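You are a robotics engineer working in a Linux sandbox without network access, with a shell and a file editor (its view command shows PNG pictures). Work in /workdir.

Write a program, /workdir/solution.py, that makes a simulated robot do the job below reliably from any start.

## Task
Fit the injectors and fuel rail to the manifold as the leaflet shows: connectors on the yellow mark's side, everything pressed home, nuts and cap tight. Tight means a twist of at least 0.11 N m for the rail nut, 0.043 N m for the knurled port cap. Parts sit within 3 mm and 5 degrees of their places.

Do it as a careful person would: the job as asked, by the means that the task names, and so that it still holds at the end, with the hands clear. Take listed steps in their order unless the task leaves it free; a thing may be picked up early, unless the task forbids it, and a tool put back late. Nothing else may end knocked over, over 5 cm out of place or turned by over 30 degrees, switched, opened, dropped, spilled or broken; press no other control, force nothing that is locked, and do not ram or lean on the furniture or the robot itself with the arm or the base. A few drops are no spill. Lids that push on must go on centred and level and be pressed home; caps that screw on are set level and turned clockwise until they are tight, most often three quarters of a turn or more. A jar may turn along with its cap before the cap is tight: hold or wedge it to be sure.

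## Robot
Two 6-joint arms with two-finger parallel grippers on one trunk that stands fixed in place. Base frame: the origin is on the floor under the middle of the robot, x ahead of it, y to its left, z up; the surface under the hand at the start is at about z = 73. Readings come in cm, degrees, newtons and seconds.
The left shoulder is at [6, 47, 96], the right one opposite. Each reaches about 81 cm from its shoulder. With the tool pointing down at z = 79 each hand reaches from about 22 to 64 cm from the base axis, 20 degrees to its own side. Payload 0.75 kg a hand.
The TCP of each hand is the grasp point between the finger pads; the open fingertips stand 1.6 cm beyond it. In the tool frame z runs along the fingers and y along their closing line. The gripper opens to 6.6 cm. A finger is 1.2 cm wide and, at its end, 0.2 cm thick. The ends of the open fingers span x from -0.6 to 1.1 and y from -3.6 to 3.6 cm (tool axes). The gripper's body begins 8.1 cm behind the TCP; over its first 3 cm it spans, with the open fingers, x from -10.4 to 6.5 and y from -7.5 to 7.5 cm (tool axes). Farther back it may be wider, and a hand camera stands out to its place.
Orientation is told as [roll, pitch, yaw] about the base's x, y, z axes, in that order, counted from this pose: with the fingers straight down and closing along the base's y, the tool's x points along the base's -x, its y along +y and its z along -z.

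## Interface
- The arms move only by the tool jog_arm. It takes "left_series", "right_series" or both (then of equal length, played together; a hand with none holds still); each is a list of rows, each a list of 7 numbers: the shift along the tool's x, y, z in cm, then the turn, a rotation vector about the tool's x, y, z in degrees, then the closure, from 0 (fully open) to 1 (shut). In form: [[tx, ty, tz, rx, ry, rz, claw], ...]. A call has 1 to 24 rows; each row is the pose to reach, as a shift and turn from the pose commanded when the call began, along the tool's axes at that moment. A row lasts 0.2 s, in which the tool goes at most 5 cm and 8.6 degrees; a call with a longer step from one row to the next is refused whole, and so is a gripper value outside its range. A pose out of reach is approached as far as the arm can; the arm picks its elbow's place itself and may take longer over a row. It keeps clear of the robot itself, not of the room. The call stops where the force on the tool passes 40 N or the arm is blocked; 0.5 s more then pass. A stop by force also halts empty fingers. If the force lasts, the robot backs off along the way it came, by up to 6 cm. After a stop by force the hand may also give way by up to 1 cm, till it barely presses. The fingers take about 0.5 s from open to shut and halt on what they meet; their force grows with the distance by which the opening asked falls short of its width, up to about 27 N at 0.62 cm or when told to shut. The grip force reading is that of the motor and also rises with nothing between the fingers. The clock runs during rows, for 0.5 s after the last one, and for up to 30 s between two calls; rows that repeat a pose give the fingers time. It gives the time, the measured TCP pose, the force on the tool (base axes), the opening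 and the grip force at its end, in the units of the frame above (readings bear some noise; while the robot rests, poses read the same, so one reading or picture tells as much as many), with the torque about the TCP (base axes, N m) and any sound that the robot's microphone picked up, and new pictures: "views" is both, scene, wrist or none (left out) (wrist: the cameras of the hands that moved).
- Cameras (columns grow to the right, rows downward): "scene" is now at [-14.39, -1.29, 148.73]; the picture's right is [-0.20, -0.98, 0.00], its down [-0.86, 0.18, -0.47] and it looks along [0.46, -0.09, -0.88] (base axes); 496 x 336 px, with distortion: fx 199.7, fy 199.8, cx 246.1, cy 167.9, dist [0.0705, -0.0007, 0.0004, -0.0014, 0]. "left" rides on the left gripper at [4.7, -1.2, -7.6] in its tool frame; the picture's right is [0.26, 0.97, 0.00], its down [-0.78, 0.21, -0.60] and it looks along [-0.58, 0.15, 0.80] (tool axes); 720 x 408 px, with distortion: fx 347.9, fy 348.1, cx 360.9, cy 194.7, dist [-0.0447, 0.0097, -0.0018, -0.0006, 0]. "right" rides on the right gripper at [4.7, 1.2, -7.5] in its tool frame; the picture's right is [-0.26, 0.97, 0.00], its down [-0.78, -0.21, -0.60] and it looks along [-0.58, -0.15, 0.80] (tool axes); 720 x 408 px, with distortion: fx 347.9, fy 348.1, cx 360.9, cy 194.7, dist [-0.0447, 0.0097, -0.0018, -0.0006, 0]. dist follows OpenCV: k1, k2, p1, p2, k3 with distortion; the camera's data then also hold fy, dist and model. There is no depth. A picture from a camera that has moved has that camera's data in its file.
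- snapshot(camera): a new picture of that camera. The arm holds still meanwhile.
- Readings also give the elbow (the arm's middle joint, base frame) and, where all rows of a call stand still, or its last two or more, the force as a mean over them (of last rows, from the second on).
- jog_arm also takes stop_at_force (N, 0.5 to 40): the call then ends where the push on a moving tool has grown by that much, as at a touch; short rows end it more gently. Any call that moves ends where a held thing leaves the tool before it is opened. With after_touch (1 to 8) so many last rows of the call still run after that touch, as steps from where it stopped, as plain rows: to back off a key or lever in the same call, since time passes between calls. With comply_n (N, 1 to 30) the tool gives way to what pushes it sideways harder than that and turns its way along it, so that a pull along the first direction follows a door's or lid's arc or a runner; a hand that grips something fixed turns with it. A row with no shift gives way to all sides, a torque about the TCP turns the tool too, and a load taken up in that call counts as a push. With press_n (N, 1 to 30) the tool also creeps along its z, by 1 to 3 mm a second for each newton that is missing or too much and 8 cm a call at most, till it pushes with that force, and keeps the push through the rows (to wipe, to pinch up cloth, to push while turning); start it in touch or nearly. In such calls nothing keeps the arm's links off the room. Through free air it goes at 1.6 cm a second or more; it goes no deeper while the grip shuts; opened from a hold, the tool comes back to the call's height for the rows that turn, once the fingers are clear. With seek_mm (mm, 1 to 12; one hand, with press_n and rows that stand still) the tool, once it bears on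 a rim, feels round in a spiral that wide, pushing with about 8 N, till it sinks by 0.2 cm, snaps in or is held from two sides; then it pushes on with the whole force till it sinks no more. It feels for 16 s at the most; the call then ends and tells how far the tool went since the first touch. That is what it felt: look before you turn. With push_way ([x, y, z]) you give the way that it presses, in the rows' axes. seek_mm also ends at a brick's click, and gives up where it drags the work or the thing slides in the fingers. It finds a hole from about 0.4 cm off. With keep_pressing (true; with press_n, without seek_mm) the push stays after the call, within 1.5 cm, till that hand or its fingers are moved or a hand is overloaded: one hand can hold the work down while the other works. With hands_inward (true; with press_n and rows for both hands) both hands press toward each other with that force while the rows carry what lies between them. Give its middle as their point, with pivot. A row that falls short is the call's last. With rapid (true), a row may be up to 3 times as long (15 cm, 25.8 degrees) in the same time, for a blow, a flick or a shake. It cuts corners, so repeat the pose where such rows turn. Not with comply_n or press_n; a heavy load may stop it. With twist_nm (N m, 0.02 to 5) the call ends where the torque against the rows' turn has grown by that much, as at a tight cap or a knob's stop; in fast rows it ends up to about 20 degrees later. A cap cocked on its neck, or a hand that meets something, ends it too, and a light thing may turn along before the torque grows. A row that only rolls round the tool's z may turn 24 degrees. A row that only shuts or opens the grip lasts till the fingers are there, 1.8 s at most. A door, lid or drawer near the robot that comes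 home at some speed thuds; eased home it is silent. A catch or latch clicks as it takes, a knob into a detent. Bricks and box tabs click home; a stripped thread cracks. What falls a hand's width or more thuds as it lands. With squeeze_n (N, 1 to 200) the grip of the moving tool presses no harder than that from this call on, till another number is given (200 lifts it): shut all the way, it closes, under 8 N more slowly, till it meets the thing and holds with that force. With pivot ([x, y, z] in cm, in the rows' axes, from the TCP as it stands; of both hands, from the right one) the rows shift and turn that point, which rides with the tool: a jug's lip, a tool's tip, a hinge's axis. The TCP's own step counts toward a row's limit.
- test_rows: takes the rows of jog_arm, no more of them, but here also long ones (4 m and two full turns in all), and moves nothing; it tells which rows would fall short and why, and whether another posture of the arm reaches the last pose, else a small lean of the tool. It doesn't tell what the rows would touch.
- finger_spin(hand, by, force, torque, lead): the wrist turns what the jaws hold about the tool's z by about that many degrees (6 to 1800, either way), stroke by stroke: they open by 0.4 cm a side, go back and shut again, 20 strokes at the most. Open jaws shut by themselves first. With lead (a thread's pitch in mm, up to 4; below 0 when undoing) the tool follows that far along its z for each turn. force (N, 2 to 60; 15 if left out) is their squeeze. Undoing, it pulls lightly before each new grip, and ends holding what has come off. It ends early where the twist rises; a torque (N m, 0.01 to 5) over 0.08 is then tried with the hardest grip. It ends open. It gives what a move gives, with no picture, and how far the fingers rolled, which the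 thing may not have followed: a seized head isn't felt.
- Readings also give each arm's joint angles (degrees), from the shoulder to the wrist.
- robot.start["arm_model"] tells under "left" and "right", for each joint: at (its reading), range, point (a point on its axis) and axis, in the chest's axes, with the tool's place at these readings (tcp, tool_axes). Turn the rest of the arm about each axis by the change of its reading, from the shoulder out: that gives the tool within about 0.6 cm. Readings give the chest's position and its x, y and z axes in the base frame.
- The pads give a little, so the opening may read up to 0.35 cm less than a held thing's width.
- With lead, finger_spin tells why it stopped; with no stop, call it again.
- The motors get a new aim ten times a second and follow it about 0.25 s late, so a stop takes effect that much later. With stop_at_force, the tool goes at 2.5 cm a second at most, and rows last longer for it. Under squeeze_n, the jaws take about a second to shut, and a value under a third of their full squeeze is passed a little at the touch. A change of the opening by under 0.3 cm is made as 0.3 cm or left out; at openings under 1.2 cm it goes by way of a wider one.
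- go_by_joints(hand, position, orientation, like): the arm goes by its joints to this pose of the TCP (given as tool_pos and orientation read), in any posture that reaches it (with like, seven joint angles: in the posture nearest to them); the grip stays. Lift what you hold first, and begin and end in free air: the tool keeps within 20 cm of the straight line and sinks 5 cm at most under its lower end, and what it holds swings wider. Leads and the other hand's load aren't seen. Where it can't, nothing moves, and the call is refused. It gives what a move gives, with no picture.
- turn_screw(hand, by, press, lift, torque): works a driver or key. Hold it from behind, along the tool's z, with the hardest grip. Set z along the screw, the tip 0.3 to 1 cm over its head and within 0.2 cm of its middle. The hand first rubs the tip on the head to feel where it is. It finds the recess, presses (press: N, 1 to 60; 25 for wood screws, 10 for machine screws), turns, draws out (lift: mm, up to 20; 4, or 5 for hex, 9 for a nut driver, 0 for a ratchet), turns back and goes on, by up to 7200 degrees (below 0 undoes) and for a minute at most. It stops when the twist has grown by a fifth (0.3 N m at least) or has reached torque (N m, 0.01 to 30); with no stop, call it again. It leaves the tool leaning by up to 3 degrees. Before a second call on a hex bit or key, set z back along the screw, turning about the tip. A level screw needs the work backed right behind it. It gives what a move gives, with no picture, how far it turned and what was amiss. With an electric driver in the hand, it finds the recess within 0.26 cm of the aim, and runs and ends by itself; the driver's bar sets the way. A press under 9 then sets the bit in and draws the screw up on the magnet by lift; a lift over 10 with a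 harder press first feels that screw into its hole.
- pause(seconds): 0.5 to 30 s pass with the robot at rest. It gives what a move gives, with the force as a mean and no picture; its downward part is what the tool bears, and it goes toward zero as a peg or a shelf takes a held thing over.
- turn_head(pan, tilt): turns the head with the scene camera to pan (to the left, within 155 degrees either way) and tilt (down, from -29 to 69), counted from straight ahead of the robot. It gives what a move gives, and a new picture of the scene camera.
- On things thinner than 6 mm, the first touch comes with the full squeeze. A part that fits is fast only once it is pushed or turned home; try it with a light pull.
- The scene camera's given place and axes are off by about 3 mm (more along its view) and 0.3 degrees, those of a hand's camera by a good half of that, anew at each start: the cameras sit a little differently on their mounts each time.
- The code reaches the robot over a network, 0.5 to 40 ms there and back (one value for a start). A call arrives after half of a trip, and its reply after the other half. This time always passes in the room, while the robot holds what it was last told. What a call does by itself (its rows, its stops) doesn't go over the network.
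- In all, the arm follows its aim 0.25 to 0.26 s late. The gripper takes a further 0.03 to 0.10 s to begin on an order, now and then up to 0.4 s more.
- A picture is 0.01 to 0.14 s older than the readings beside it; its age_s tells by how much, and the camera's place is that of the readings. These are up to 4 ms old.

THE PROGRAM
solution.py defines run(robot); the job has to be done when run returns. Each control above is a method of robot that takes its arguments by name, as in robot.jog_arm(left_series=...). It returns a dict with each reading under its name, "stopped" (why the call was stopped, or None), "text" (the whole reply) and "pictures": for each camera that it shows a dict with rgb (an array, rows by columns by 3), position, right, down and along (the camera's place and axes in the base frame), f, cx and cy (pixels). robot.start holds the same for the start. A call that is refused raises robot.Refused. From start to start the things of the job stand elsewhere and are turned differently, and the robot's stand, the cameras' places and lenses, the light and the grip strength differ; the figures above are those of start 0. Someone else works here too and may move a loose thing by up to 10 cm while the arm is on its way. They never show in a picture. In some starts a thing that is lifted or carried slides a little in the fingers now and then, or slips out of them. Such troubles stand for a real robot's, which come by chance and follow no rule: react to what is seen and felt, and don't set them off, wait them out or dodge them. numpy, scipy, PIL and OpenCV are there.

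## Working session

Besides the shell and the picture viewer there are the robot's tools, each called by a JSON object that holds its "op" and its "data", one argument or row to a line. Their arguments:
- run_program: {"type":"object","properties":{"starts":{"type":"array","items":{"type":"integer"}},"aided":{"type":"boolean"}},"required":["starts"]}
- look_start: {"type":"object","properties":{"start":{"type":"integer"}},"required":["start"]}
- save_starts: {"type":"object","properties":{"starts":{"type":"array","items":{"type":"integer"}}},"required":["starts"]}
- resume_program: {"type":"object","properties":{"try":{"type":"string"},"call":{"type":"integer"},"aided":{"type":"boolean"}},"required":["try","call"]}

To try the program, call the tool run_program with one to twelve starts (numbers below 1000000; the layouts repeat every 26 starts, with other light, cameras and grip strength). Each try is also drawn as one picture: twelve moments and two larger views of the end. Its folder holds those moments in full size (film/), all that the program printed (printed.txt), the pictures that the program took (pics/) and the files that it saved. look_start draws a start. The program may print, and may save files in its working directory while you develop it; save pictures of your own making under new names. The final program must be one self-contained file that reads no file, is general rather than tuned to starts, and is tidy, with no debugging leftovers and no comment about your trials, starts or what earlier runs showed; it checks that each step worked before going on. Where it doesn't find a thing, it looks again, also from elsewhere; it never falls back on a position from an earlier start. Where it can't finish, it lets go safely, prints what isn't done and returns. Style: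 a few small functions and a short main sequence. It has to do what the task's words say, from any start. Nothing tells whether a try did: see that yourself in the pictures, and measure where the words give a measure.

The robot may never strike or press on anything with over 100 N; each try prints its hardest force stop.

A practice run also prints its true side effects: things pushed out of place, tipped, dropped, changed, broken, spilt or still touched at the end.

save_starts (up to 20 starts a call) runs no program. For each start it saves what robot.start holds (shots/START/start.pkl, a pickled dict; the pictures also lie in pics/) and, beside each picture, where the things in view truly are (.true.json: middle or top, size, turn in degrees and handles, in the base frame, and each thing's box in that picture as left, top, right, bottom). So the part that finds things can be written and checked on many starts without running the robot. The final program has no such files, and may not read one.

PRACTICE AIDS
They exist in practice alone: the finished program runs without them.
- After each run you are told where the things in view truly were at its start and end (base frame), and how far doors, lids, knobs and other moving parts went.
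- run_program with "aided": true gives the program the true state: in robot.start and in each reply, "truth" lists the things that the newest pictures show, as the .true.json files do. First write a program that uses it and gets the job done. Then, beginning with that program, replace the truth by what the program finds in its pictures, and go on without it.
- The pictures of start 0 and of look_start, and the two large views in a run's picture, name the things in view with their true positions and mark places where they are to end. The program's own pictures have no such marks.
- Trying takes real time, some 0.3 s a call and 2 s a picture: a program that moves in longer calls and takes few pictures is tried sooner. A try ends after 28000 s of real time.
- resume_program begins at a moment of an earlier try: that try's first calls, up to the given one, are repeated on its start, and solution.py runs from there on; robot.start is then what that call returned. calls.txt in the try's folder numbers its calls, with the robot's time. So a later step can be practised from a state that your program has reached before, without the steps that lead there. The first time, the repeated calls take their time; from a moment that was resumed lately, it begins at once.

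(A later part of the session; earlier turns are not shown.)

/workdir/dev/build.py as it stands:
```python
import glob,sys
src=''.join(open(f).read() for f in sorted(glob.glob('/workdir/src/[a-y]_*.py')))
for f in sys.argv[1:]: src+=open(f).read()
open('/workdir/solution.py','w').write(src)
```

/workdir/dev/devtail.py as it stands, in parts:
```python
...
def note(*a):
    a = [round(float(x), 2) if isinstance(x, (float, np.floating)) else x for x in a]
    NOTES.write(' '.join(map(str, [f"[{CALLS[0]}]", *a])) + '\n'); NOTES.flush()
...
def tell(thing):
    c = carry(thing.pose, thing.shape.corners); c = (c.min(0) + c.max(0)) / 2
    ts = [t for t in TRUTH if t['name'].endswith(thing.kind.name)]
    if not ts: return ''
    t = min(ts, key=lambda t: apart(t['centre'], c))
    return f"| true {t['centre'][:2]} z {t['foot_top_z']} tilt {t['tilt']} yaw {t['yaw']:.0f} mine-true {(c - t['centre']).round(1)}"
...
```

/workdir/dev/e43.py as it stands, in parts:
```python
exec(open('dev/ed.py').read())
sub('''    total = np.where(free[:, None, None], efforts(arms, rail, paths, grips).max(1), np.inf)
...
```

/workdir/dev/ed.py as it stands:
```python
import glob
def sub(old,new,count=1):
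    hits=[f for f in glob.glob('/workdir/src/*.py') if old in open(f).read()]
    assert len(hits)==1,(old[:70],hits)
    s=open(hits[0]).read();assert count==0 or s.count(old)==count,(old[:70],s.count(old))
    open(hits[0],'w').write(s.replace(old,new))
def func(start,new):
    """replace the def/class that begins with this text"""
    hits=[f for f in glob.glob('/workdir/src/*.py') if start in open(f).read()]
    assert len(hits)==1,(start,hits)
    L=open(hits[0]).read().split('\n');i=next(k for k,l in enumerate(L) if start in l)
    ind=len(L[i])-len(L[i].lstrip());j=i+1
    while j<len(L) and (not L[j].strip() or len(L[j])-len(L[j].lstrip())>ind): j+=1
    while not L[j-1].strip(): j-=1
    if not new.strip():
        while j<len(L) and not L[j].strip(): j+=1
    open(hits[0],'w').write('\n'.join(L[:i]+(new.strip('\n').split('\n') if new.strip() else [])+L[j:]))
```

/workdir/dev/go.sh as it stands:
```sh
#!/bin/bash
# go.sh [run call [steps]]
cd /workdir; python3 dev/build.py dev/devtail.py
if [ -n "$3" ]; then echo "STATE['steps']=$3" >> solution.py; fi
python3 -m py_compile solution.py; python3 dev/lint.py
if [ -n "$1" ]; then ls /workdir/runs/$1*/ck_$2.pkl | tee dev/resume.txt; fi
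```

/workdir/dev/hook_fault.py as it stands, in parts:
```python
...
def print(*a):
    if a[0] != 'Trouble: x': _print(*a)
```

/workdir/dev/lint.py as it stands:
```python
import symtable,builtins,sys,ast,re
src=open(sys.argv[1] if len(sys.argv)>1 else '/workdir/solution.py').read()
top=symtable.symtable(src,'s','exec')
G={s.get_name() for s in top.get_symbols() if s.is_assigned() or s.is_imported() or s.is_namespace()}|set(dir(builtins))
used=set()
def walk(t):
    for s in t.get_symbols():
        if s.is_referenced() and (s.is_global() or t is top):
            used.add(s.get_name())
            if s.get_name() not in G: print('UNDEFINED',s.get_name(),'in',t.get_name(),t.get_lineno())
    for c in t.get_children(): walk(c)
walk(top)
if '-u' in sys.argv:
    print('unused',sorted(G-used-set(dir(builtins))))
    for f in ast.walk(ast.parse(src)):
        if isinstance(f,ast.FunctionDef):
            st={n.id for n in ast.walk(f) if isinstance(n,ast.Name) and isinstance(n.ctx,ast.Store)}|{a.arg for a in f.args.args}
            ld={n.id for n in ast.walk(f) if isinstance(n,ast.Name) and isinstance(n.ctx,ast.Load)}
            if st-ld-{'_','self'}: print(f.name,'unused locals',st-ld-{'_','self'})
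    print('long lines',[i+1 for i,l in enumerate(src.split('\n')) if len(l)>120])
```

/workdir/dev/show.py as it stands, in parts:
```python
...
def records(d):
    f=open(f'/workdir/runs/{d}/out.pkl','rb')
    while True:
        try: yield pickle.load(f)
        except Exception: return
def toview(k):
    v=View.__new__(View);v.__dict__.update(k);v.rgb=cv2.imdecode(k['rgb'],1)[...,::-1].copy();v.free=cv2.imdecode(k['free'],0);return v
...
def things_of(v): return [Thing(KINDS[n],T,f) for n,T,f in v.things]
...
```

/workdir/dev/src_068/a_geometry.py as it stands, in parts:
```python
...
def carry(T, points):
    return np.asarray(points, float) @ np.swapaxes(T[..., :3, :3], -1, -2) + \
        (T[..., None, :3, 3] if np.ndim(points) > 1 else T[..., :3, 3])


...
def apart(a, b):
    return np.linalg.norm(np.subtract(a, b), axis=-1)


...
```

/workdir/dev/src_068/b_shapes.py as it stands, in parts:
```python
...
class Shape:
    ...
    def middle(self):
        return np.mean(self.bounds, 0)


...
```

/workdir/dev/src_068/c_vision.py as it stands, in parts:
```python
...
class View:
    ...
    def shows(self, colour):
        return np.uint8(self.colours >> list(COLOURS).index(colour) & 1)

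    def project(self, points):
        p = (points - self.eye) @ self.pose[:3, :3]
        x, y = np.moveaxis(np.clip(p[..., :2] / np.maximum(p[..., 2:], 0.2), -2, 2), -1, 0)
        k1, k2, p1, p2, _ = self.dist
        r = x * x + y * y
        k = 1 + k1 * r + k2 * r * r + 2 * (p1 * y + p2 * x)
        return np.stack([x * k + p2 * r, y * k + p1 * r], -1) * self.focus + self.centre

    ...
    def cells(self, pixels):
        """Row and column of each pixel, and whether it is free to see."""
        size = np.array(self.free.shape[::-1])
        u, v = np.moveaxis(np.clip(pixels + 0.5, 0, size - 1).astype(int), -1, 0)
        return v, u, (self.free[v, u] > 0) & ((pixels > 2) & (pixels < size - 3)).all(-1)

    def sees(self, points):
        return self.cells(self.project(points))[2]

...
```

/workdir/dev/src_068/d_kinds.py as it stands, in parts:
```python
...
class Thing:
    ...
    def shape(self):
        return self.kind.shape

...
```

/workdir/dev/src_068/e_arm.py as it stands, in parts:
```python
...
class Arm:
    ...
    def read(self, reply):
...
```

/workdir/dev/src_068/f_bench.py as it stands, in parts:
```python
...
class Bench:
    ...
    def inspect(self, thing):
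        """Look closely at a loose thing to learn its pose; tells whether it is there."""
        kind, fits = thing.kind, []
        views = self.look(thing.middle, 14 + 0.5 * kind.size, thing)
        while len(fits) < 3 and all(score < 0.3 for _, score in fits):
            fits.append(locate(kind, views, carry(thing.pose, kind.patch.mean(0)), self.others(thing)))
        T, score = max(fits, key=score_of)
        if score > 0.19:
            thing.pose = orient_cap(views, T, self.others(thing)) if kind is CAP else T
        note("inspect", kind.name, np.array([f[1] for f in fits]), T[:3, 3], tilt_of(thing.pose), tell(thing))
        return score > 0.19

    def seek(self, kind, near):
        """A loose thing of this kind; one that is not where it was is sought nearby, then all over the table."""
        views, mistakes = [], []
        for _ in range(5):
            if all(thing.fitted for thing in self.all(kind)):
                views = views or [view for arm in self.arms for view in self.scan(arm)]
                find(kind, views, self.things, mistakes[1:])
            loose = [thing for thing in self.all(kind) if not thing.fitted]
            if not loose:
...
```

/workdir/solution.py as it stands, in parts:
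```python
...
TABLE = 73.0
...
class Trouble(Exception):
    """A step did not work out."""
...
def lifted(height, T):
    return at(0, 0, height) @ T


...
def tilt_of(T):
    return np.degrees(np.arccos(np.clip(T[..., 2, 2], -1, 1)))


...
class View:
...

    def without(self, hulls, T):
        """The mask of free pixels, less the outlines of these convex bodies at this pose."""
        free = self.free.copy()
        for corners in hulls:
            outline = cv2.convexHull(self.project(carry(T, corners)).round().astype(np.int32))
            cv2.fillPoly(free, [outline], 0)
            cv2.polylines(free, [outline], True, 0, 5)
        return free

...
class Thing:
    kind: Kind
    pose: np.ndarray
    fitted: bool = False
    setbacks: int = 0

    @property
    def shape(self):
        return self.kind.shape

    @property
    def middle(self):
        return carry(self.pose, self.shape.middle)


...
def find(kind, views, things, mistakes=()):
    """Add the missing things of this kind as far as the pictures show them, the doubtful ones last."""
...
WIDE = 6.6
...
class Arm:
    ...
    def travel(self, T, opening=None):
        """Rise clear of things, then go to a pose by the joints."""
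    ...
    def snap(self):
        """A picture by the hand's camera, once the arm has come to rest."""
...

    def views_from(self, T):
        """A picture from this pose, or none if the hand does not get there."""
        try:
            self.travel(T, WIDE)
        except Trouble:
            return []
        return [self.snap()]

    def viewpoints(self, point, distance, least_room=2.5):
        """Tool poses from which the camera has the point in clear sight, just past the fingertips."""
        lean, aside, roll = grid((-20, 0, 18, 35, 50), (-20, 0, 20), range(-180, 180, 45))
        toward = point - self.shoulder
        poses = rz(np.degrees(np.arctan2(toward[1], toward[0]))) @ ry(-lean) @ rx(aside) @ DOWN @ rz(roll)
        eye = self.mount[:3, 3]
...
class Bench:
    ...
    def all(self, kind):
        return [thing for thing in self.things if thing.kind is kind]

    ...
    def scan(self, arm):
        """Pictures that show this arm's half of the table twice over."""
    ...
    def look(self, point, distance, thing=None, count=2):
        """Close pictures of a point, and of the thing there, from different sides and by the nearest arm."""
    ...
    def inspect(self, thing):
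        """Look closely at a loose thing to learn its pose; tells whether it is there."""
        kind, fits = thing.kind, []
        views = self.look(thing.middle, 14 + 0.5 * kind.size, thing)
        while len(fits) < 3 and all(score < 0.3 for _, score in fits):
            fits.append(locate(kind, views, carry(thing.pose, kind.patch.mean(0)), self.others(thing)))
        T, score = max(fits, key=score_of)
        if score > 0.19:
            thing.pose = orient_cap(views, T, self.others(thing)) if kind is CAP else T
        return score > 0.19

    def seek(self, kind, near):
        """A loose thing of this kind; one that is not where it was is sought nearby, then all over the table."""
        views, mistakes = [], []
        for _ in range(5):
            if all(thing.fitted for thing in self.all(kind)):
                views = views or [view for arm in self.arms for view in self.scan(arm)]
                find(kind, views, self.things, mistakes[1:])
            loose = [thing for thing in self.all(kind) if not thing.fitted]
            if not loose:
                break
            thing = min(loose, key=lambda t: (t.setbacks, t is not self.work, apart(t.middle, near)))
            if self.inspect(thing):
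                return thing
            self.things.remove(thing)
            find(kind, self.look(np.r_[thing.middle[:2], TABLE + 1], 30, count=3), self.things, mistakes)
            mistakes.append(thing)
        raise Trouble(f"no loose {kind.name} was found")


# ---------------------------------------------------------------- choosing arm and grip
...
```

```bash
cd /workdir; cat > dev/t146.py <<'EOF'
exec(open('/workdir/dev/show.py').read().split("if __name__")[0])
import glob,os
from multiprocessing import Pool
cv2.setNumThreads(1)
def bare(view,points):
    v,u,seen=view.cells(view.project(points))
    D=cv2.distanceTransform(cv2.medianBlur(view.shows("table"),3),cv2.DIST_L2,3)
    return seen*D[v,u]*apart(points,view.eye)/view.focus[0]
def one(d):
    out=[]
    for t,k in records(d):
        if t!='view' or k['held'] or k['width']<6 or len(k['things'])<8: continue
        v=toview(k); ts=[t for t in things_of(v) if not t.fitted]
        if not ts: continue
        B=bare(v,np.array([carry(t.pose,t.shape.probes) for t in ts]))
        for t,b in zip(ts,B):
            c=carry(t.pose,t.shape.corners); c=(c.min(0)+c.max(0))/2
            tr=[apart(x['centre'],c) for x in v.truth if x['name'].endswith(t.kind.name)]
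            if v.sees(t.middle[None])[0] or b.max()>0: out.append((d,v.call,t.kind.name,c.round(1),min(tr,default=99),[(b>x).mean() for x in (0.3,0.5,0.8,1.2)],apart(c,v.eye)))
    return out
ds=[os.path.basename(os.path.dirname(p)) for p in sorted(glob.glob('/workdir/runs/0'+sys.argv[1]+'*/out.pkl'))]
with Pool(2) as p: res=sum(p.map(one,ds),[])
pickle.dump(res,open('/workdir/dev/bare.pkl','wb'))
print(len(ds),len(res))
EOF
ls runs | cut -c1-3 | uniq -c | tail -22 | tr '\n' ' '; time python3 dev/t146.py '[45][69]'
cat > dev/t147.py <<'EOF'
import pickle,numpy as np
res=pickle.load(open('/workdir/dev/bare.pkl','rb'))
g={}
for d,call,name,c,err,sh,dist in res:
    if sh[2]>0.1: g.setdefault((d,name,tuple(c)),[]).append((call,round(err,1),round(sh[2],2),round(sh[3],2),round(dist)))
for k,v in g.items(): print(k[0],k[1],np.array(k[2]),len(v),' '.join(str(tuple(map(float,x))) for x in v[:3]))
EOF
python3 dev/t147.py | cut -c1-200
```

```text
      1 047       1 048      11 049       1 050       1 051       1 052       1 053       1 054      12 055      12 056       1 057       1 058       1 059       1 060       1 061       1 062       1 063      11 064      12 065       1 066       1 067      12 068 25 7038
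046_start18 cap [61.1 -4.4 73.6] 2 (195.0, 4.1, 1.0, 0.82, 20.0) (200.0, 4.1, 1.0, 0.68, 20.0)
046_start18 cap [61.4 -8.5 73.7] 2 (309.0, 1.6, 0.16, 0.0, 19.0) (312.0, 1.6, 0.38, 0.11, 21.0)
049_start104 seal [42.8 16.4 78.3] 5 (240.0, 4.8, 0.36, 0.21, 25.0) (291.0, 4.8, 0.88, 0.71, 20.0) (360.0, 4.8, 1.0, 1.0, 35.0)
049_start104 injector [34.9 16.2 78. ] 6 (589.0, 5.0, 0.16, 0.11, 28.0) (630.0, 5.0, 0.14, 0.1, 15.0) (709.0, 5.0, 0.59, 0.39, 28.0)
049_start104 injector [55.6 26.1 79.3] 5 (592.0, 3.7, 0.16, 0.09, 38.0) (706.0, 3.7, 0.41, 0.34, 32.0) (728.0, 3.7, 0.42, 0.32, 32.0)
049_start104 rail [32.7 -6.4 78.5] 1 (1078.0, 3.4, 0.22, 0.11, 31.0)
049_start104 regulator [46.6 18.7 80.5] 2 (1528.0, 5.9, 0.21, 0.06, 18.0) (1531.0, 5.9, 0.18, 0.05, 18.0)
049_start105 seal [44.2 12.6 83.2] 2 (312.0, 10.7, 0.25, 0.06, 15.0) (382.0, 10.7, 0.21, 0.04, 35.0)
049_start105 regulator [45.  45.9 75.1] 4 (389.0, 1.4, 0.18, 0.08, 44.0) (398.0, 1.4, 0.16, 0.06, 52.0) (853.0, 1.4, 0.2, 0.1, 46.0)
049_start105 injector [62.5 21.  73.8] 1 (592.0, 4.5, 1.0, 0.91, 18.0)
049_start105 rail [37.3 11.4 82.2] 2 (985.0, 6.9, 0.26, 0.11, 32.0) (988.0, 6.9, 0.32, 0.18, 31.0)
049_start105 nut [ 51.5 -12.6  94.8] 2 (1329.0, 10.4, 0.35, 0.02, 14.0) (1338.0, 10.4, 0.34, 0.1, 16.0)
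049_start105 nut [46.3 42.5 76.2] 2 (1366.0, 51.6, 0.49, 0.3, 15.0) (1369.0, 51.6, 0.29, 0.08, 15.0)
049_start105 regulator [47.7 45.1 82.8] 2 (1777.0, 10.3, 0.86, 0.78, 18.0) (1780.0, 10.3, 0.66, 0.51, 17.0)
049_start105 cap [ 44.4 -18.8  79.8] 1 (1870.0, 6.3, 1.0, 1.0, 15.0)
049_start107 seal [34.2 -4.6 73.7] 8 (180.0, 6.7, 1.0, 1.0, 17.0) (183.0, 6.7, 0.28, 0.1, 17.0) (262.0, 99.0, 1.0, 1.0, 20.0)
049_start107 seal [31.7  3.7 77.4] 10 (206.0, 99.0, 0.44, 0.41, 16.0) (265.0, 99.0, 1.0, 0.99, 22.0) (334.0, 99.0, 0.52, 0.4, 15.0)
049_start107 spacer [ 52.6 -28.1  83.7] 1 (962.0, 10.1, 0.88, 0.72, 31.0)
049_start107 regulator [ 46.2 -27.9  91.1] 1 (1503.0, 41.1, 1.0, 1.0, 18.0)
049_start107 cap [ 30.7 -42.8  81.5] 2 (1612.0, 15.5, 1.0, 1.0, 15.0) (1615.0, 15.5, 1.0, 1.0, 15.0)
049_start110 seal [35.8 20.8 73.6] 1 (230.0, 3.6, 0.94, 0.76, 15.0)
049_start110 injector [39.5  5.7 84.6] 12 (561.0, 6.2, 0.41, 0.2, 16.0) (564.0, 6.2, 0.21, 0.04, 16.0) (583.0, 6.2, 0.41, 0.2, 17.0)
049_start110 rail [ 35.  -10.9  83.5] 2 (1011.0, 8.2, 0.61, 0.46, 32.0) (1014.0, 8.2, 0.25, 0.2, 31.0)
049_start110 nut [ 41.4 -33.1  77.7] 3 (1110.0, 5.4, 0.6, 0.36, 19.0) (1295.0, 5.4, 1.0, 1.0, 15.0) (1298.0, 5.4, 1.0, 0.9, 16.0)
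049_start110 nut [ 35.  -41.8  79.6] 2 (1131.0, 6.1, 0.42, 0.15, 16.0) (1134.0, 6.1, 0.96, 0.79, 15.0)
049_start110 cap [32.6 -7.9 82.5] 2 (1595.0, 8.7, 0.64, 0.4, 15.0) (1598.0, 8.7, 1.0, 0.89, 15.0)
049_start113 seal [56.5 14.5 76.7] 6 (161.0, 5.8, 0.12, 0.12, 12.0) (215.0, 4.4, 0.36, 0.36, 16.0) (284.0, 4.4, 1.0, 1.0, 32.0)
049_start113 injector [53.3  8.3 78.2] 15 (553.0, 4.8, 0.32, 0.19, 22.0) (641.0, 4.8, 0.69, 0.54, 24.0) (644.0, 4.8, 0.4, 0.25, 26.0)
049_start113 injector [55.3  6.5 87.1] 9 (556.0, 13.1, 0.46, 0.32, 14.0) (644.0, 8.6, 0.12, 0.05, 20.0) (664.0, 8.7, 0.11, 0.04, 20.0)
049_start113 nut [ 61.8 -37.   77.7] 1 (1683.0, 4.3, 0.14, 0.0, 15.0)
049_start113 cap [ 53.9 -28.1  79.9] 1 (1976.0, 6.2, 1.0, 1.0, 15.0)
049_start116 injector [27.   4.5 73.8] 32 (249.0, 10.2, 0.11, 0.04, 31.0) (348.0, 10.2, 0.66, 0.55, 17.0) (351.0, 10.2, 0.5, 0.35, 21.0)
049_start116 seal [35.8 -8.  82.8] 3 (249.0, 9.4, 0.68, 0.29, 14.0) (252.0, 9.4, 0.25, 0.25, 9.0) (410.0, 9.4, 0.49, 0.26, 16.0)
049_start116 injector [42.6  5.8 73.8] 41 (465.0, 1.5, 0.3, 0.15, 19.0) (468.0, 1.5, 0.28, 0.1, 20.0) (471.0, 1.5, 0.35, 0.16, 30.0)
049_start116 seal [ 32.5 -43.9  74. ] 2 (538.0, 49.4, 0.54, 0.25, 16.0) (541.0, 17.6, 0.74, 0.57, 16.0)
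049_start116 board [48.5  6.8 74.3] 4 (620.0, 0.9, 0.11, 0.04, 37.0) (686.0, 0.9, 0.11, 0.05, 35.0) (747.0, 0.9, 0.11, 0.05, 35.0)
049_start120 seal [38.8  2.9 80.8] 1 (369.0, 5.9, 0.4, 0.22, 18.0)
049_start120 injector [70.2 30.  73.7] 1 (387.0, 0.9, 0.11, 0.04, 64.0)
049_start120 seal [ 54.5 -30.7  73.9] 1 (420.0, 1.8, 0.2, 0.0, 15.0)
049_start120 injector [40.9  3.9 91.8] 4 (590.0, 13.1, 0.28, 0.04, 14.0) (593.0, 13.1, 0.68, 0.48, 12.0) (612.0, 13.2, 0.45, 0.26, 13.0)
049_start120 spacer [24.9 -9.  82.4] 2 (1037.0, 12.0, 0.15, 0.04, 16.0) (1040.0, 12.0, 0.59, 0.41, 16.0)
049_start120 nut [33.8  2.1 80.2] 1 (1410.0, 6.7, 0.19, 0.0, 16.0)
049_start18 cap [61.1 -4.5 73.7] 2 (160.0, 4.8, 1.0, 0.81, 20.0) (165.0, 4.8, 1.0, 0.76, 20.0)
049_start18 injector [34.9 33.4 73.8] 2 (171.0, 1.0, 0.12, 0.06, 70.0) (484.0, 1.0, 0.11, 0.05, 60.0)
049_start18 seal [42.4  3.  79.4] 6 (290.0, 4.7, 0.51, 0.25, 15.0) (293.0, 4.7, 0.45, 0.22, 14.0) (348.0, 4.7, 0.65, 0.3, 15.0)
049_start18 injector [32.3 22.5 73.9] 1 (484.0, 1.1, 0.11, 0.02, 51.0)
049_start18 injector [55.6 20.2 81. ] 5 (514.0, 8.0, 0.59, 0.55, 34.0) (597.0, 8.0, 0.59, 0.54, 26.0) (600.0, 8.0, 0.78, 0.74, 32.0)
049_start18 injector [40.   6.4 84.9] 10 (600.0, 7.9, 0.35, 0.2, 16.0) (676.0, 8.0, 1.0, 0.99, 22.0) (679.0, 8.0, 0.65, 0.49, 18.0)
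049_start18 injector [42.8 13.4 83.2] 1 (765.0, 9.8, 0.39, 0.1, 17.0)
049_start18 injector [35.3 34.8 73.9] 1 (1011.0, 0.8, 0.11, 0.06, 18.0)
049_start18 injector [35.6 34.4 77.1] 2 (1045.0, 3.4, 0.38, 0.2, 18.0) (1048.0, 3.4, 0.31, 0.1, 18.0)
049_start18 spacer [39.5  8.6 77.4] 4 (1191.0, 3.5, 0.5, 0.25, 24.0) (1194.0, 3.5, 0.56, 0.35, 28.0) (1197.0, 3.5, 0.39, 0.12, 15.0)
049_start18 nut [ 54.5 -26.6  73.5] 2 (1321.0, 6.1, 1.0, 1.0, 15.0) (1324.0, 6.1, 1.0, 1.0, 15.0)
049_start18 nut [ 54.3 -31.1  84. ] 1 (1557.0, 99.0, 0.94, 0.75, 15.0)
049_start44 cap [60.1 -3.4 73.6] 2 (174.0, 7.5, 1.0, 0.89, 21.0) (179.0, 7.5, 1.0, 0.8, 20.0)
049_start44 cap [ 60.3 -10.1  73.9] 2 (213.0, 1.4, 0.94, 0.65, 20.0) (216.0, 1.4, 0.48, 0.21, 20.0)
049_start44 cap [60.6 -7.9 73.7] 2 (234.0, 12.4, 1.0, 0.86, 21.0) (237.0, 12.4, 1.0, 1.0, 20.0)
049_start44 cap [73.5 18.8 73.8] 2 (250.0, 17.3, 1.0, 1.0, 19.0) (253.0, 17.3, 1.0, 1.0, 20.0)
049_start44 injector [38.2 17.1 80.9] 9 (631.0, 7.0, 0.24, 0.1, 16.0) (712.0, 7.0, 0.94, 0.82, 32.0) (831.0, 7.0, 0.4, 0.4, 21.0)
049_start44 injector [36.5  3.2 86.6] 5 (712.0, 13.0, 1.0, 0.95, 18.0) (752.0, 13.0, 0.22, 0.02, 16.0) (755.0, 13.0, 0.14, 0.1, 20.0)
049_start44 rail [38.6 -6.3 83. ] 2 (1167.0, 7.7, 0.57, 0.49, 31.0) (1170.0, 7.7, 0.36, 0.22, 31.0)
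049_start44 nut [ 53.6 -25.5  76.8] 3 (1274.0, 3.4, 0.6, 0.6, 18.0) (1435.0, 3.4, 0.9, 0.72, 32.0) (1441.0, 3.4, 0.81, 0.6, 15.0)
049_start44 regulator [56.9 13.6 86.2] 2 (1648.0, 15.6, 0.3, 0.2, 18.0) (1651.0, 15.6, 0.61, 0.52, 18.0)
049_start70 cap [60.1 -5.1 73.8] 2 (200.0, 3.2, 1.0, 0.91, 20.0) (205.0, 3.2, 1.0, 0.81, 20.0)
049_start70 seal [41.2  3.6 76.6] 6 (341.0, 3.1, 0.26, 0.09, 16.0) (402.0, 3.1, 0.24, 0.04, 18.0) (411.0, 3.1, 0.9, 0.68, 36.0)
049_start70 nut [ 54.  -23.2  84.4] 4 (1125.0, 11.2, 0.24, 0.08, 22.0) (1134.0, 11.2, 1.0, 0.96, 20.0) (1137.0, 11.2, 1.0, 1.0, 16.0)
049_start70 nut [ 60.9 -30.8  90.1] 2 (1125.0, 20.4, 0.52, 0.29, 15.0) (1128.0, 20.4, 1.0, 0.84, 15.0)
049_start70 cap [35.3  4.6 73.7] 1 (1325.0, 0.6, 0.15, 0.0, 28.0)
049_start96 cap [59.7 -4.5 73.7] 2 (181.0, 3.4, 1.0, 0.84, 20.0) (186.0, 3.4, 0.76, 0.36, 20.0)
049_start96 cap [60.  -7.9 73.7] 2 (221.0, 4.2, 0.99, 0.78, 21.0) (224.0, 4.2, 1.0, 1.0, 20.0)
049_start96 cap [ 62.8 -11.   73.9] 2 (260.0, 1.8, 0.41, 0.19, 20.0) (263.0, 1.8, 0.41, 0.12, 20.0)
049_start96 cap [63.3 -9.5 74. ] 2 (283.0, 4.8, 1.0, 1.0, 20.0) (286.0, 4.8, 1.0, 1.0, 20.0)
049_start96 seal [42.9  2.6 82.4] 5 (423.0, 6.3, 0.86, 0.65, 14.0) (438.0, 6.3, 1.0, 1.0, 40.0) (504.0, 6.3, 0.32, 0.04, 14.0)
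049_start96 seal [45.6 23.7 73.5] 2 (429.0, 6.8, 1.0, 1.0, 15.0) (432.0, 6.8, 1.0, 1.0, 16.0)
049_start96 rail [41.7 -3.6 88.4] 2 (1150.0, 14.1, 0.5, 0.45, 32.0) (1153.0, 14.1, 0.19, 0.14, 31.0)
049_start96 nut [ 59.8 -36.6  79. ] 1 (1335.0, 5.6, 1.0, 0.91, 16.0)
049_start96 nut [ 54.9 -25.6  84.3] 1 (1522.0, 11.8, 1.0, 1.0, 15.0)
049_start96 regulator [53.2 26.9 82.6] 1 (1747.0, 5.6, 0.26, 0.15, 18.0)
056_start201 nut [ 63.3 -17.2  73.6] 1 (1136.0, 1.5, 0.11, 0.0, 20.0)
056_start207 rail [ 43.8 -32.1  75. ] 3 (282.0, 1.1, 0.15, 0.12, 39.0) (589.0, 1.1, 0.12, 0.08, 41.0) (604.0, 1.1, 0.12, 0.05, 39.0)
056_start212 seal [71.5 20.5 73.5] 2 (174.0, 8.5, 1.0, 1.0, 15.0) (178.0, 8.5, 1.0, 1.0, 15.0)
056_start212 regulator [58.  24.3 75.1] 7 (502.0, 1.7, 0.12, 0.0, 32.0) (589.0, 1.7, 0.15, 0.05, 29.0) (669.0, 1.7, 0.11, 0.0, 35.0)
056_start214 cap [ 54.8 -21.4  73.7] 2 (1431.0, 1.1, 0.15, 0.0, 20.0) (1434.0, 1.1, 0.11, 0.0, 20.0)
056_start216 seal [58.7 11.  73.5] 2 (204.0, 7.2, 1.0, 1.0, 15.0) (207.0, 7.2, 1.0, 1.0, 15.0)
056_start216 injector [ 58.4 -42.2  73.8] 1 (827.0, 0.7, 0.2, 0.08, 18.0)
056_start220 seal [37.5  7.8 82.1] 2 (323.0, 10.5, 0.69, 0.69, 10.0) (388.0, 18.0, 0.32, 0.14, 15.0)
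real	0m31.934s
user	0m52.443s
sys	0m8.230s
```

```bash
cd /workdir; cat > /tmp/e3.py <<'EOF'
exec(open('dev/ed.py').read())
sub('''    def without(self, hulls, T):''','''    def is_bare(self, points):
        """At which of the points the picture shows nothing but the table, for some way round."""
        v, u, seen = self.cells(self.project(points))
        widths = cv2.distanceTransform(cv2.medianBlur(self.shows("table"), 3), cv2.DIST_L2, 3)
        return seen & (widths[v, u] * apart(points, self.eye) > 1.2 * self.focus[0])

    def without(self, hulls, T):''')
sub('''    fitted: bool = False
    setbacks: int = 0
''','''    fitted: bool = False
    is_gone: bool = False       # whether it was seen to have left this pose
    setbacks: int = 0
''')
func("    def views_from", '''    def views_from(self, T):
        """A picture from this pose, or none if the hand does not get there; it also tells which things have moved."""
        try:
            self.travel(T, WIDE)
        except Trouble as trouble:
            note("no view", trouble)
            return []
        view = self.snap()
        for thing in self.things:
            if not thing.fitted and view.is_bare(carry(thing.pose, thing.shape.probes)).mean() > 0.15:
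                thing.is_gone = True
        return [view]
''')
sub('''        note("inspect", kind.name, np.array([f[1] for f in fits]), T[:3, 3], tilt_of(thing.pose), tell(thing))
        return score > 0.19
''','''        note("inspect", kind.name, np.array([f[1] for f in fits]), T[:3, 3], tilt_of(thing.pose), tell(thing))
        return not thing.is_gone

    def trace_moved(self, mistakes):
        """Look round each place that a loose thing has left."""
        for thing in [thing for thing in self.things if thing.is_gone and not thing.fitted]:
            self.things.remove(thing)
            note("TRACE", thing.kind.name, thing is self.work, thing.middle)
            find(thing.kind, self.look(np.r_[thing.middle[:2], TABLE + 1], 30, count=3), self.things, mistakes)
            note("traced", self.things[-1].kind.name, tell(self.things[-1]))
''')
sub('''        if score > 0.19:
            thing.pose = orient_cap''','''        thing.is_gone = score < 0.19
        if not thing.is_gone:
            thing.pose = orient_cap''')
func("    def seek", '''    def seek(self, kind, near):
        """A loose thing of this kind; one that is not where it was is sought nearby, then all over the table."""
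        views, mistakes = [], []
        for _ in range(5):
            if all(thing.fitted for thing in self.all(kind)):
                views = views or [view for arm in self.arms for view in self.scan(arm)]
                self.trace_moved(mistakes)
                find(kind, views, self.things, mistakes[1:])
            loose = [thing for thing in self.all(kind) if not thing.fitted]
            if not loose:
                break
            thing = min(loose, key=lambda t: (t.setbacks, t is not self.work, apart(t.middle, near)))
            is_there = self.inspect(thing)
            self.trace_moved(mistakes)
            if is_there:
                return thing
            mistakes.append(thing)
        raise Trouble(f"no loose {kind.name} was found")
''')
EOF
python3 /tmp/e3.py; cat dev/final.py; dev/go.sh; echo "STATE['steps']=12" >> solution.py
```

```text
import glob,re
src=''.join(open(f).read() for f in sorted(glob.glob('/workdir/src/[a-y]_*.py')))
lines=[l for l in src.split('\n') if not l.strip().startswith('note(') and not l.endswith('# dbg')]
src='\n'.join(lines)
for old,new in (('''        except Trouble as trouble:
            return []''','''        except Trouble:
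            return []'''),):
    assert old in src; src=src.replace(old,new)
assert 'note(' not in src and 'dbg' not in src
open('/workdir/solution.py','w').write(src)
print(len(src.split('\n')),'lines; longest',max(map(len,src.split('\n'))))
```

{"op": "run_program", "data": {
  "starts": [251],
  "aided": true
}}

```text
start 251: the program ran to its end; ended at 1162 s after 832 calls; force stops 0; side effects: none; picture: runs/069_start251/film.png
truly, at the start (base frame, cm): orange injector seal middle [53.6, 12.5, 73.5], turned -17.0 degrees; orange injector seal middle [24.9, 50.3, 73.5], turned 141.0 degrees; orange injector seal middle [32.4, 23.7, 73.5], turned 93.0 degrees; orange injector seal middle [37.0, 44.5, 73.5], turned -155.0 degrees; rail spacer middle [55.0, -11.7, 74.2], turned -96.0 degrees; rail spacer middle [40.2, -24.7, 74.2], turned 26.0 degrees; red fuel rail middle [23.5, -3.8, 75.3], turned 87.0 degrees; tested injector middle [57.4, 27.3, 73.9], turned -103.0 degrees; tested injector middle [48.8, 51.8, 73.9], turned 123.0 degrees; tested injector middle [28.5, 33.7, 73.9], turned 62.0 degrees; tested injector middle [32.5, -3.1, 74.2], turned 162.0 degrees; rail nut middle [42.5, -33.7, 73.5], turned -7.0 degrees; rail nut middle [35.1, -37.6, 73.5], turned -28.0 degrees; pressure regulator middle [35.6, 23.1, 75.1], turned 4.0 degrees; knurled port cap middle [39.7, -18.1, 73.8], turned 140.0 degrees; drilled board middle [43.0, 32.5, 74.2], turned -90.0 degrees
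truly, at the end (base frame, cm): orange injector seal middle [36.5, -4.0, 77.4], turned -39.0 degrees; orange injector seal middle [36.5, 12.0, 77.4], turned 74.0 degrees; rail spacer middle [55.0, -11.7, 74.2], turned -96.0 degrees; rail spacer middle [40.2, -24.7, 74.2], turned 26.0 degrees; red fuel rail middle [23.5, -3.8, 75.3], turned 87.0 degrees; tested injector middle [35.5, -12.0, 79.6], turned -90.0 degrees; tested injector middle [35.5, 12.0, 79.6], turned -90.0 degrees; tested injector middle [35.5, 4.0, 79.6], turned -89.0 degrees; tested injector middle [35.5, -4.0, 79.6], turned -91.0 degrees; rail nut middle [42.5, -33.7, 73.5], turned -7.0 degrees; rail nut middle [35.1, -37.6, 73.5], turned -28.0 degrees; pressure regulator middle [36.0, 23.1, 75.1], turned 3.0 degrees; knurled port cap middle [39.7, -18.1, 73.8], turned 140.0 degrees; drilled board middle [43.0, 32.5, 74.2], turned -90.0 degrees; leaflet middle [71.7, 1.4, 86.3], turned -82.0 degrees
    ~~~~~~~^^^^^^^^^^^^^^^^^^^^^^^^
  File "solution.py", line 2228, in persist
    if STATE['count'] >= STATE.get('skip', 0) + STATE.get('steps', 99): raise SystemError('enough')
                                                                        ^^^^^^^^^^^^^^^^^^^^^^^^^^^
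SystemError: enough
```

```bash
cd /workdir; cp dev/final_068.py solution.py; grep "plan \|TROUBLE\|  !\|drag\|DONE\|TRACE\|traced\|find\|inspect" runs/069_start251/notes.txt | cut -c1-190 | head -70
```

```text
[147] find rail missing 0 [0.48]
[147] find board missing 0 [0.65]
[147] find regulator missing 0 [0.42]
[147] find injector missing 0 [0.31 0.33 0.38 0.29 0.23 0.29]
[147] find seal missing 0 [0.42 0.39 0.06 0.47 0.47]
[147] find spacer missing 0 [0.69 0.63]
[147] find nut missing 0 [0.4  0.43]
[147] find cap missing 0 [0.61]
[154] inspect seal [0.61] [52.76 12.69 72.87] 0.05 | true [53.6, 12.5] z [73.0, 74.1] tilt 0 yaw -17 mine-true [-0.8  0.2 -0.1]
[154] plan seal left direct cost 0.05 1.53 pitch 22.5 top True hold w1.85s0.0
[210] DONE seal | true [36.5, -4.0] z [76.8, 78.0] tilt 3 yaw -40 mine-true [-0.6  0.1 -0.1]
[216] inspect seal [0.57] [31.56 23.84 73.06] 0.02 | true [32.4, 23.7] z [73.0, 74.1] tilt 0 yaw 93 mine-true [-0.8  0.1  0.1]
[216] plan seal left direct cost 0.23 1.72 pitch 7.5 top True hold w1.85s0.0
[273] DONE seal | true [36.5, 4.0] z [76.8, 77.9] tilt 0 yaw -96 mine-true [-0.7  0.1 -0. ]
[279] inspect seal [0.58] [36.12 44.75 72.81] 0.86 | true [37.0, 44.5] z [73.0, 74.1] tilt 0 yaw -155 mine-true [-0.9  0.2 -0.1]
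[279] plan seal left direct cost 0.2 1.97 pitch 30.0 top True hold w1.85s0.0
[342] DONE seal | true [36.5, -12.0] z [76.8, 77.9] tilt 0 yaw -95 mine-true [-0.6  0.1  0. ]
[349] inspect seal [0.47] [23.96 50.6  72.89] 0.57 | true [24.9, 50.3] z [73.0, 74.1] tilt 0 yaw 141 mine-true [-0.9  0.3 -0.1]
[349] plan seal left direct cost 0.01 1.53 pitch 22.5 top True hold w1.85s0.0
[405] DONE seal | true [36.5, 12.0] z [76.8, 77.9] tilt 0 yaw 74 mine-true [-0.7  0.1 -0. ]
[411] inspect injector [0.33] [31.95  0.5  73.92] 90.66 | true [32.5, -3.1] z [72.8, 75.5] tilt 90 yaw 162 mine-true [-1.2  0.3  0. ]
[411] plan injector right direct cost 2.14 0.98 pitch 52.5 top True hold w1.25s0.0
[444] plan stroke right 0.01 0.0 2
[477]    ! jog_arm heard: snap
[485] DONE injector | true [35.5, -4.0] z [76.1, 83.1] tilt 0 yaw -91 mine-true [-0.6  0.1 -0. ]
[492] inspect injector [0.45] [31.21 34.35 73.75] 89.05 | true [28.5, 33.7] z [73.0, 74.7] tilt 90 yaw 62 mine-true [-0.8  0.4 -0.1]
[492] plan injector left relay cost 0.0 4.69 pitch 90.0 top True hold w1.65s0.0
[521] inspect injector [0.47] [52.23 35.23 73.57] 89.76 | true [51.0, 37.9] z [73.0, 74.7] tilt 90 yaw -2 mine-true [-0.6  0.7 -0.3]
[521] plan injector left direct cost 1.84 1.3 pitch 45.0 top True hold w1.25s0.0
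[549] plan stroke left 0.01 0.0 4
[565] plan stroke left 0.01 0.0 1
[592]    ! jog_arm heard: snap
[600] DONE injector | true [35.5, 4.0] z [76.1, 83.1] tilt 0 yaw -89 mine-true [-0.6  0.1 -0. ]
[606] inspect injector [0.44] [53.26 26.22 73.72] 90.0 | true [57.4, 27.3] z [73.0, 74.7] tilt 90 yaw -103 mine-true [-0.7  0.2 -0.2]
[606] plan injector left relay cost 0.02 5.07 pitch 97.5 top True hold w0.85s0.0
[636] inspect injector [0.44] [50.36 39.69 73.66] 90.35 | true [50.3, 42.8] z [73.0, 74.7] tilt 90 yaw 178 mine-true [-0.7  0.4 -0.3]
[636] plan injector left direct cost 1.58 1.73 pitch 52.5 top True hold w1.25s0.0
[668] plan stroke right 0.11 0.0 8
[681] plan stroke right 0.01 0.0 1
[696] plan stroke right 0.01 0.0 2
[711] plan stroke right 0.01 0.0 1
[739]    ! jog_arm heard: snap
[747] DONE injector | true [35.5, -12.0] z [76.1, 83.1] tilt 0 yaw -90 mine-true [-0.6  0.1 -0. ]
[754] inspect injector [0.46] [49.24 55.56 73.64] 90.08 | true [48.8, 51.8] z [73.0, 74.7] tilt 90 yaw 123 mine-true [-1.7  1.  -0.3]
[754] plan injector left direct cost 1.45 1.11 pitch 52.5 top True hold w1.25s0.0
[785] plan stroke left 0.01 0.0 4
[800] plan stroke left 0.01 0.0 1
[824]    ! jog_arm heard: snap
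[832] DONE injector | true [35.5, 12.0] z [76.1, 83.1] tilt 0 yaw -90 mine-true [-0.7  0.1 -0. ]
```

```bash
cd /workdir; cat > dev/t148.py <<'EOF'
import glob,sys,cv2,numpy as np,os
d=sys.argv[1]; a,b,n=map(int,sys.argv[2:5])
num=lambda f:int(os.path.basename(f).split('_')[0])
fs=[f for f in sorted(glob.glob(f'/workdir/runs/{d}/pics/*.png'),key=num) if a<=num(f)<=b]
fs=[fs[i] for i in np.unique(np.linspace(0,len(fs)-1,n).astype(int))]
ims=[]
for f in fs:
    im=cv2.resize(cv2.imread(f),(256,145),interpolation=cv2.INTER_AREA)
    cv2.putText(im,os.path.basename(f)[:-4],(2,14),0,0.5,(0,255,255),1,cv2.LINE_AA); ims.append(im)
ims+=[0*ims[0]]*(-len(ims)%6)
cv2.imwrite('/workdir/v/o.jpg',np.vstack([np.hstack(ims[i:i+6]) for i in range(0,len(ims),6)]),[1,85])
EOF
python3 dev/t148.py 068_start251 425 825 48
```

```text
(no output)
```

View /workdir/v/o.jpg

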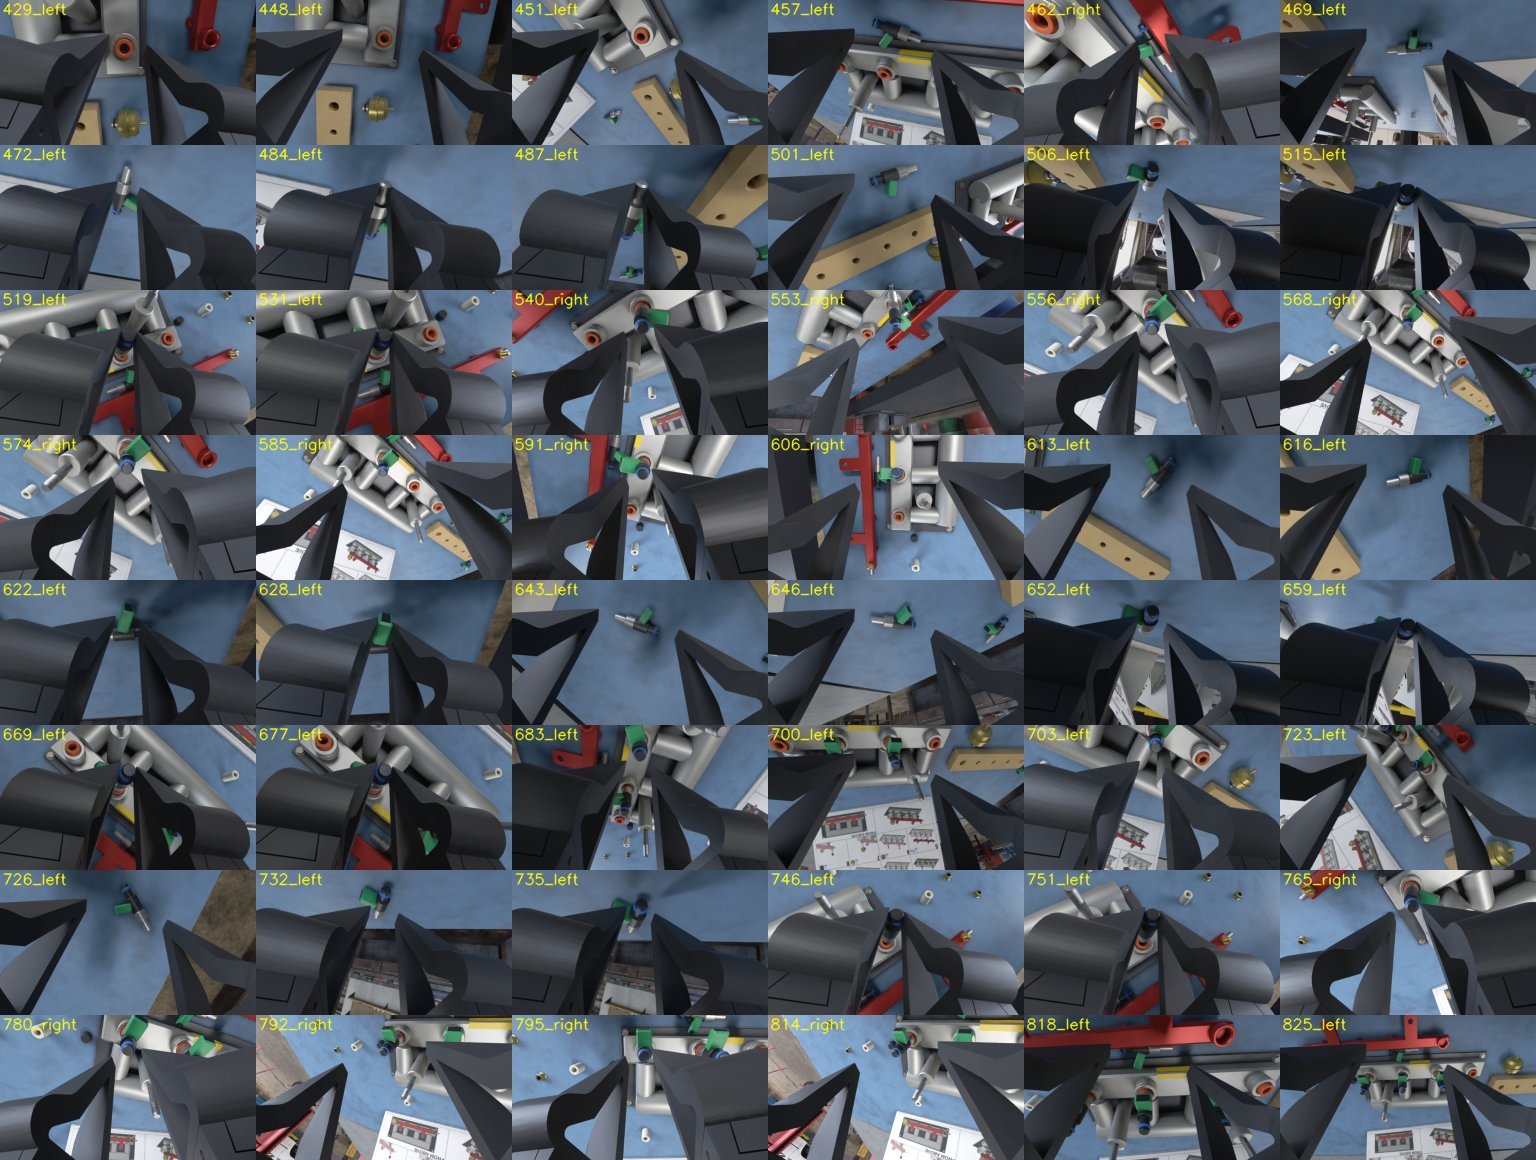

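```bash
cd /workdir; python3 - <<'EOF'
import glob,os,pickle
d='runs/068_start251'
num=lambda f:int(os.path.basename(f).split('_')[0])
fs=[f for f in sorted(glob.glob(d+'/pics/*.png'),key=num) if 'scene' not in f and num(f)>0]
snaps=[l.split()[0] for l in open(d+'/calls.txt') if 'snapshot' in l]
print(len(fs),len(snaps),[(num(f),s) for f,s in zip(fs,snaps) if 445<num(f)<475])
call=int([s for f,s in zip(fs,snaps) if num(f)==462][0])
st=pickle.load(open('runs/069_start251/ck_405.pkl','rb'))
st['busy']='right'; st['call']=call
st['arms'][1]['opening']=2.25
pickle.dump(st,open(f'{d}/ck_{call}.pkl','wb'))
open('/tmp/call','w').write(str(call))
EOF
dev/go.sh 068_start251 $(cat /tmp/call) 1; cat >> solution.py <<'EOF'
_restore = restore
def restore(b, robot):
    _restore(b, robot)
    for a in b.arms: a.aim = lifted(0.5, a.read_pose)
EOF
cat /tmp/call
```

```text
529 529 [(448, '405'), (451, '408'), (454, '411'), (457, '414'), (462, '418'), (466, '422'), (469, '425'), (472, '428')]
/workdir/runs/068_start251/ck_418.pkl
418
```

{"op": "resume_program", "data": {
  "try": "068_start251",
  "call": 418,
  "aided": true
}}

```text
start 251: the program ran to its end; ended at 841 s after 143 calls; force stops 0; side effects: none; picture: runs/070_start251/film.png
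truly, at the start (base frame, cm): orange injector seal middle [53.6, 12.5, 73.5], turned -17.0 degrees; orange injector seal middle [24.9, 50.3, 73.5], turned 141.0 degrees; orange injector seal middle [32.4, 23.7, 73.5], turned 93.0 degrees; orange injector seal middle [37.0, 44.5, 73.5], turned -155.0 degrees; rail spacer middle [55.0, -11.7, 74.2], turned -96.0 degrees; rail spacer middle [40.2, -24.7, 74.2], turned 26.0 degrees; red fuel rail middle [23.5, -3.8, 75.3], turned 87.0 degrees; tested injector middle [57.4, 27.3, 73.9], turned -103.0 degrees; tested injector middle [48.8, 51.8, 73.9], turned 123.0 degrees; tested injector middle [28.5, 33.7, 73.9], turned 62.0 degrees; tested injector middle [32.5, -3.1, 74.2], turned 162.0 degrees; rail nut middle [42.5, -33.7, 73.5], turned -7.0 degrees; rail nut middle [35.1, -37.6, 73.5], turned -28.0 degrees; pressure regulator middle [35.6, 23.1, 75.1], turned 4.0 degrees; knurled port cap middle [39.7, -18.1, 73.8], turned 140.0 degrees; drilled board middle [43.0, 32.5, 74.2], turned -90.0 degrees
truly, at the end (base frame, cm): orange injector seal middle [36.5, -4.0, 77.4], turned -34.0 degrees; orange injector seal middle [36.5, 12.0, 77.4], turned -110.0 degrees; orange injector seal middle [36.5, 4.0, 77.3], turned -76.0 degrees; orange injector seal middle [36.5, -12.0, 77.3], turned -116.0 degrees; rail spacer middle [55.0, -11.7, 74.2], turned -96.0 degrees; rail spacer middle [40.2, -24.7, 74.2], turned 26.0 degrees; red fuel rail middle [29.1, -9.5, 76.3], turned 95.0 degrees; tested injector middle [35.5, -4.0, 79.6], turned -91.0 degrees; tested injector middle [48.8, 51.8, 73.9], turned 123.0 degrees; tested injector middle [28.5, 33.7, 73.9], turned 62.0 degrees; tested injector middle [32.6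, -2.7, 74.2], turned 171.0 degrees; rail nut middle [42.5, -33.7, 73.5], turned -7.0 degrees; rail nut middle [35.1, -37.6, 73.5], turned -28.0 degrees; pressure regulator middle [36.0, 23.0, 75.1], turned -1.0 degrees; knurled port cap middle [39.7, -18.1, 73.8], turned 140.0 degrees; leaflet middle [71.7, 1.4, 86.3], turned -82.0 degrees
Trouble: the injector is no longer where it was
    ~~~~~~~^^^^^^^^^^^^^^^^^^^^^^^^
  File "solution.py", line 2228, in persist
    if STATE['count'] >= STATE.get('skip', 0) + STATE.get('steps', 99): raise SystemError('enough')
                                                                        ^^^^^^^^^^^^^^^^^^^^^^^^^^^
SystemError: enough
```

```bash
cd /workdir; cp dev/final_068.py solution.py; grep "plan \|TROUBLE\|  !\|drag\|DONE\|TRACE\|traced\|find\|inspect" runs/070_start251/notes.txt | cut -c1-190 | head -70
```

```text
[426] inspect injector [0.19 0.26 0.26] [30.9  -0.02 73.84] 89.84 | true [32.4, -3.6] z [72.8, 75.6] tilt 90 yaw 178 mine-true [-0.6  0.1 -0.3]
[426] plan injector right direct cost 1.42 0.98 pitch 52.5 top True hold w1.25s0.0
[433] TROUBLE the injector is no longer where it was
[441] inspect injector [0.48] [53.26 26.24 73.71] 90.28 | true [57.4, 27.3] z [73.0, 74.7] tilt 90 yaw -103 mine-true [-0.7  0.2 -0.2]
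[441] plan injector left relay cost 0.03 5.25 pitch 97.5 top True hold w0.85s0.0
[472] inspect injector [0.48] [54.18 42.88 73.65] 89.08 | true [53.9, 39.1] z [73.0, 74.7] tilt 90 yaw 126 mine-true [-1.7  0.9 -0.2]
[472] plan injector left direct cost 0.78 1.91 pitch 52.5 top True hold w1.25s0.0
[503] plan stroke right 0.11 0.0 8
[518] plan stroke right 0.01 0.0 2
[553]    ! jog_arm heard: snap
[561] DONE injector | true [35.5, -4.0] z [76.1, 83.1] tilt 0 yaw -91 mine-true [-0.6  0.1 -0. ]
```

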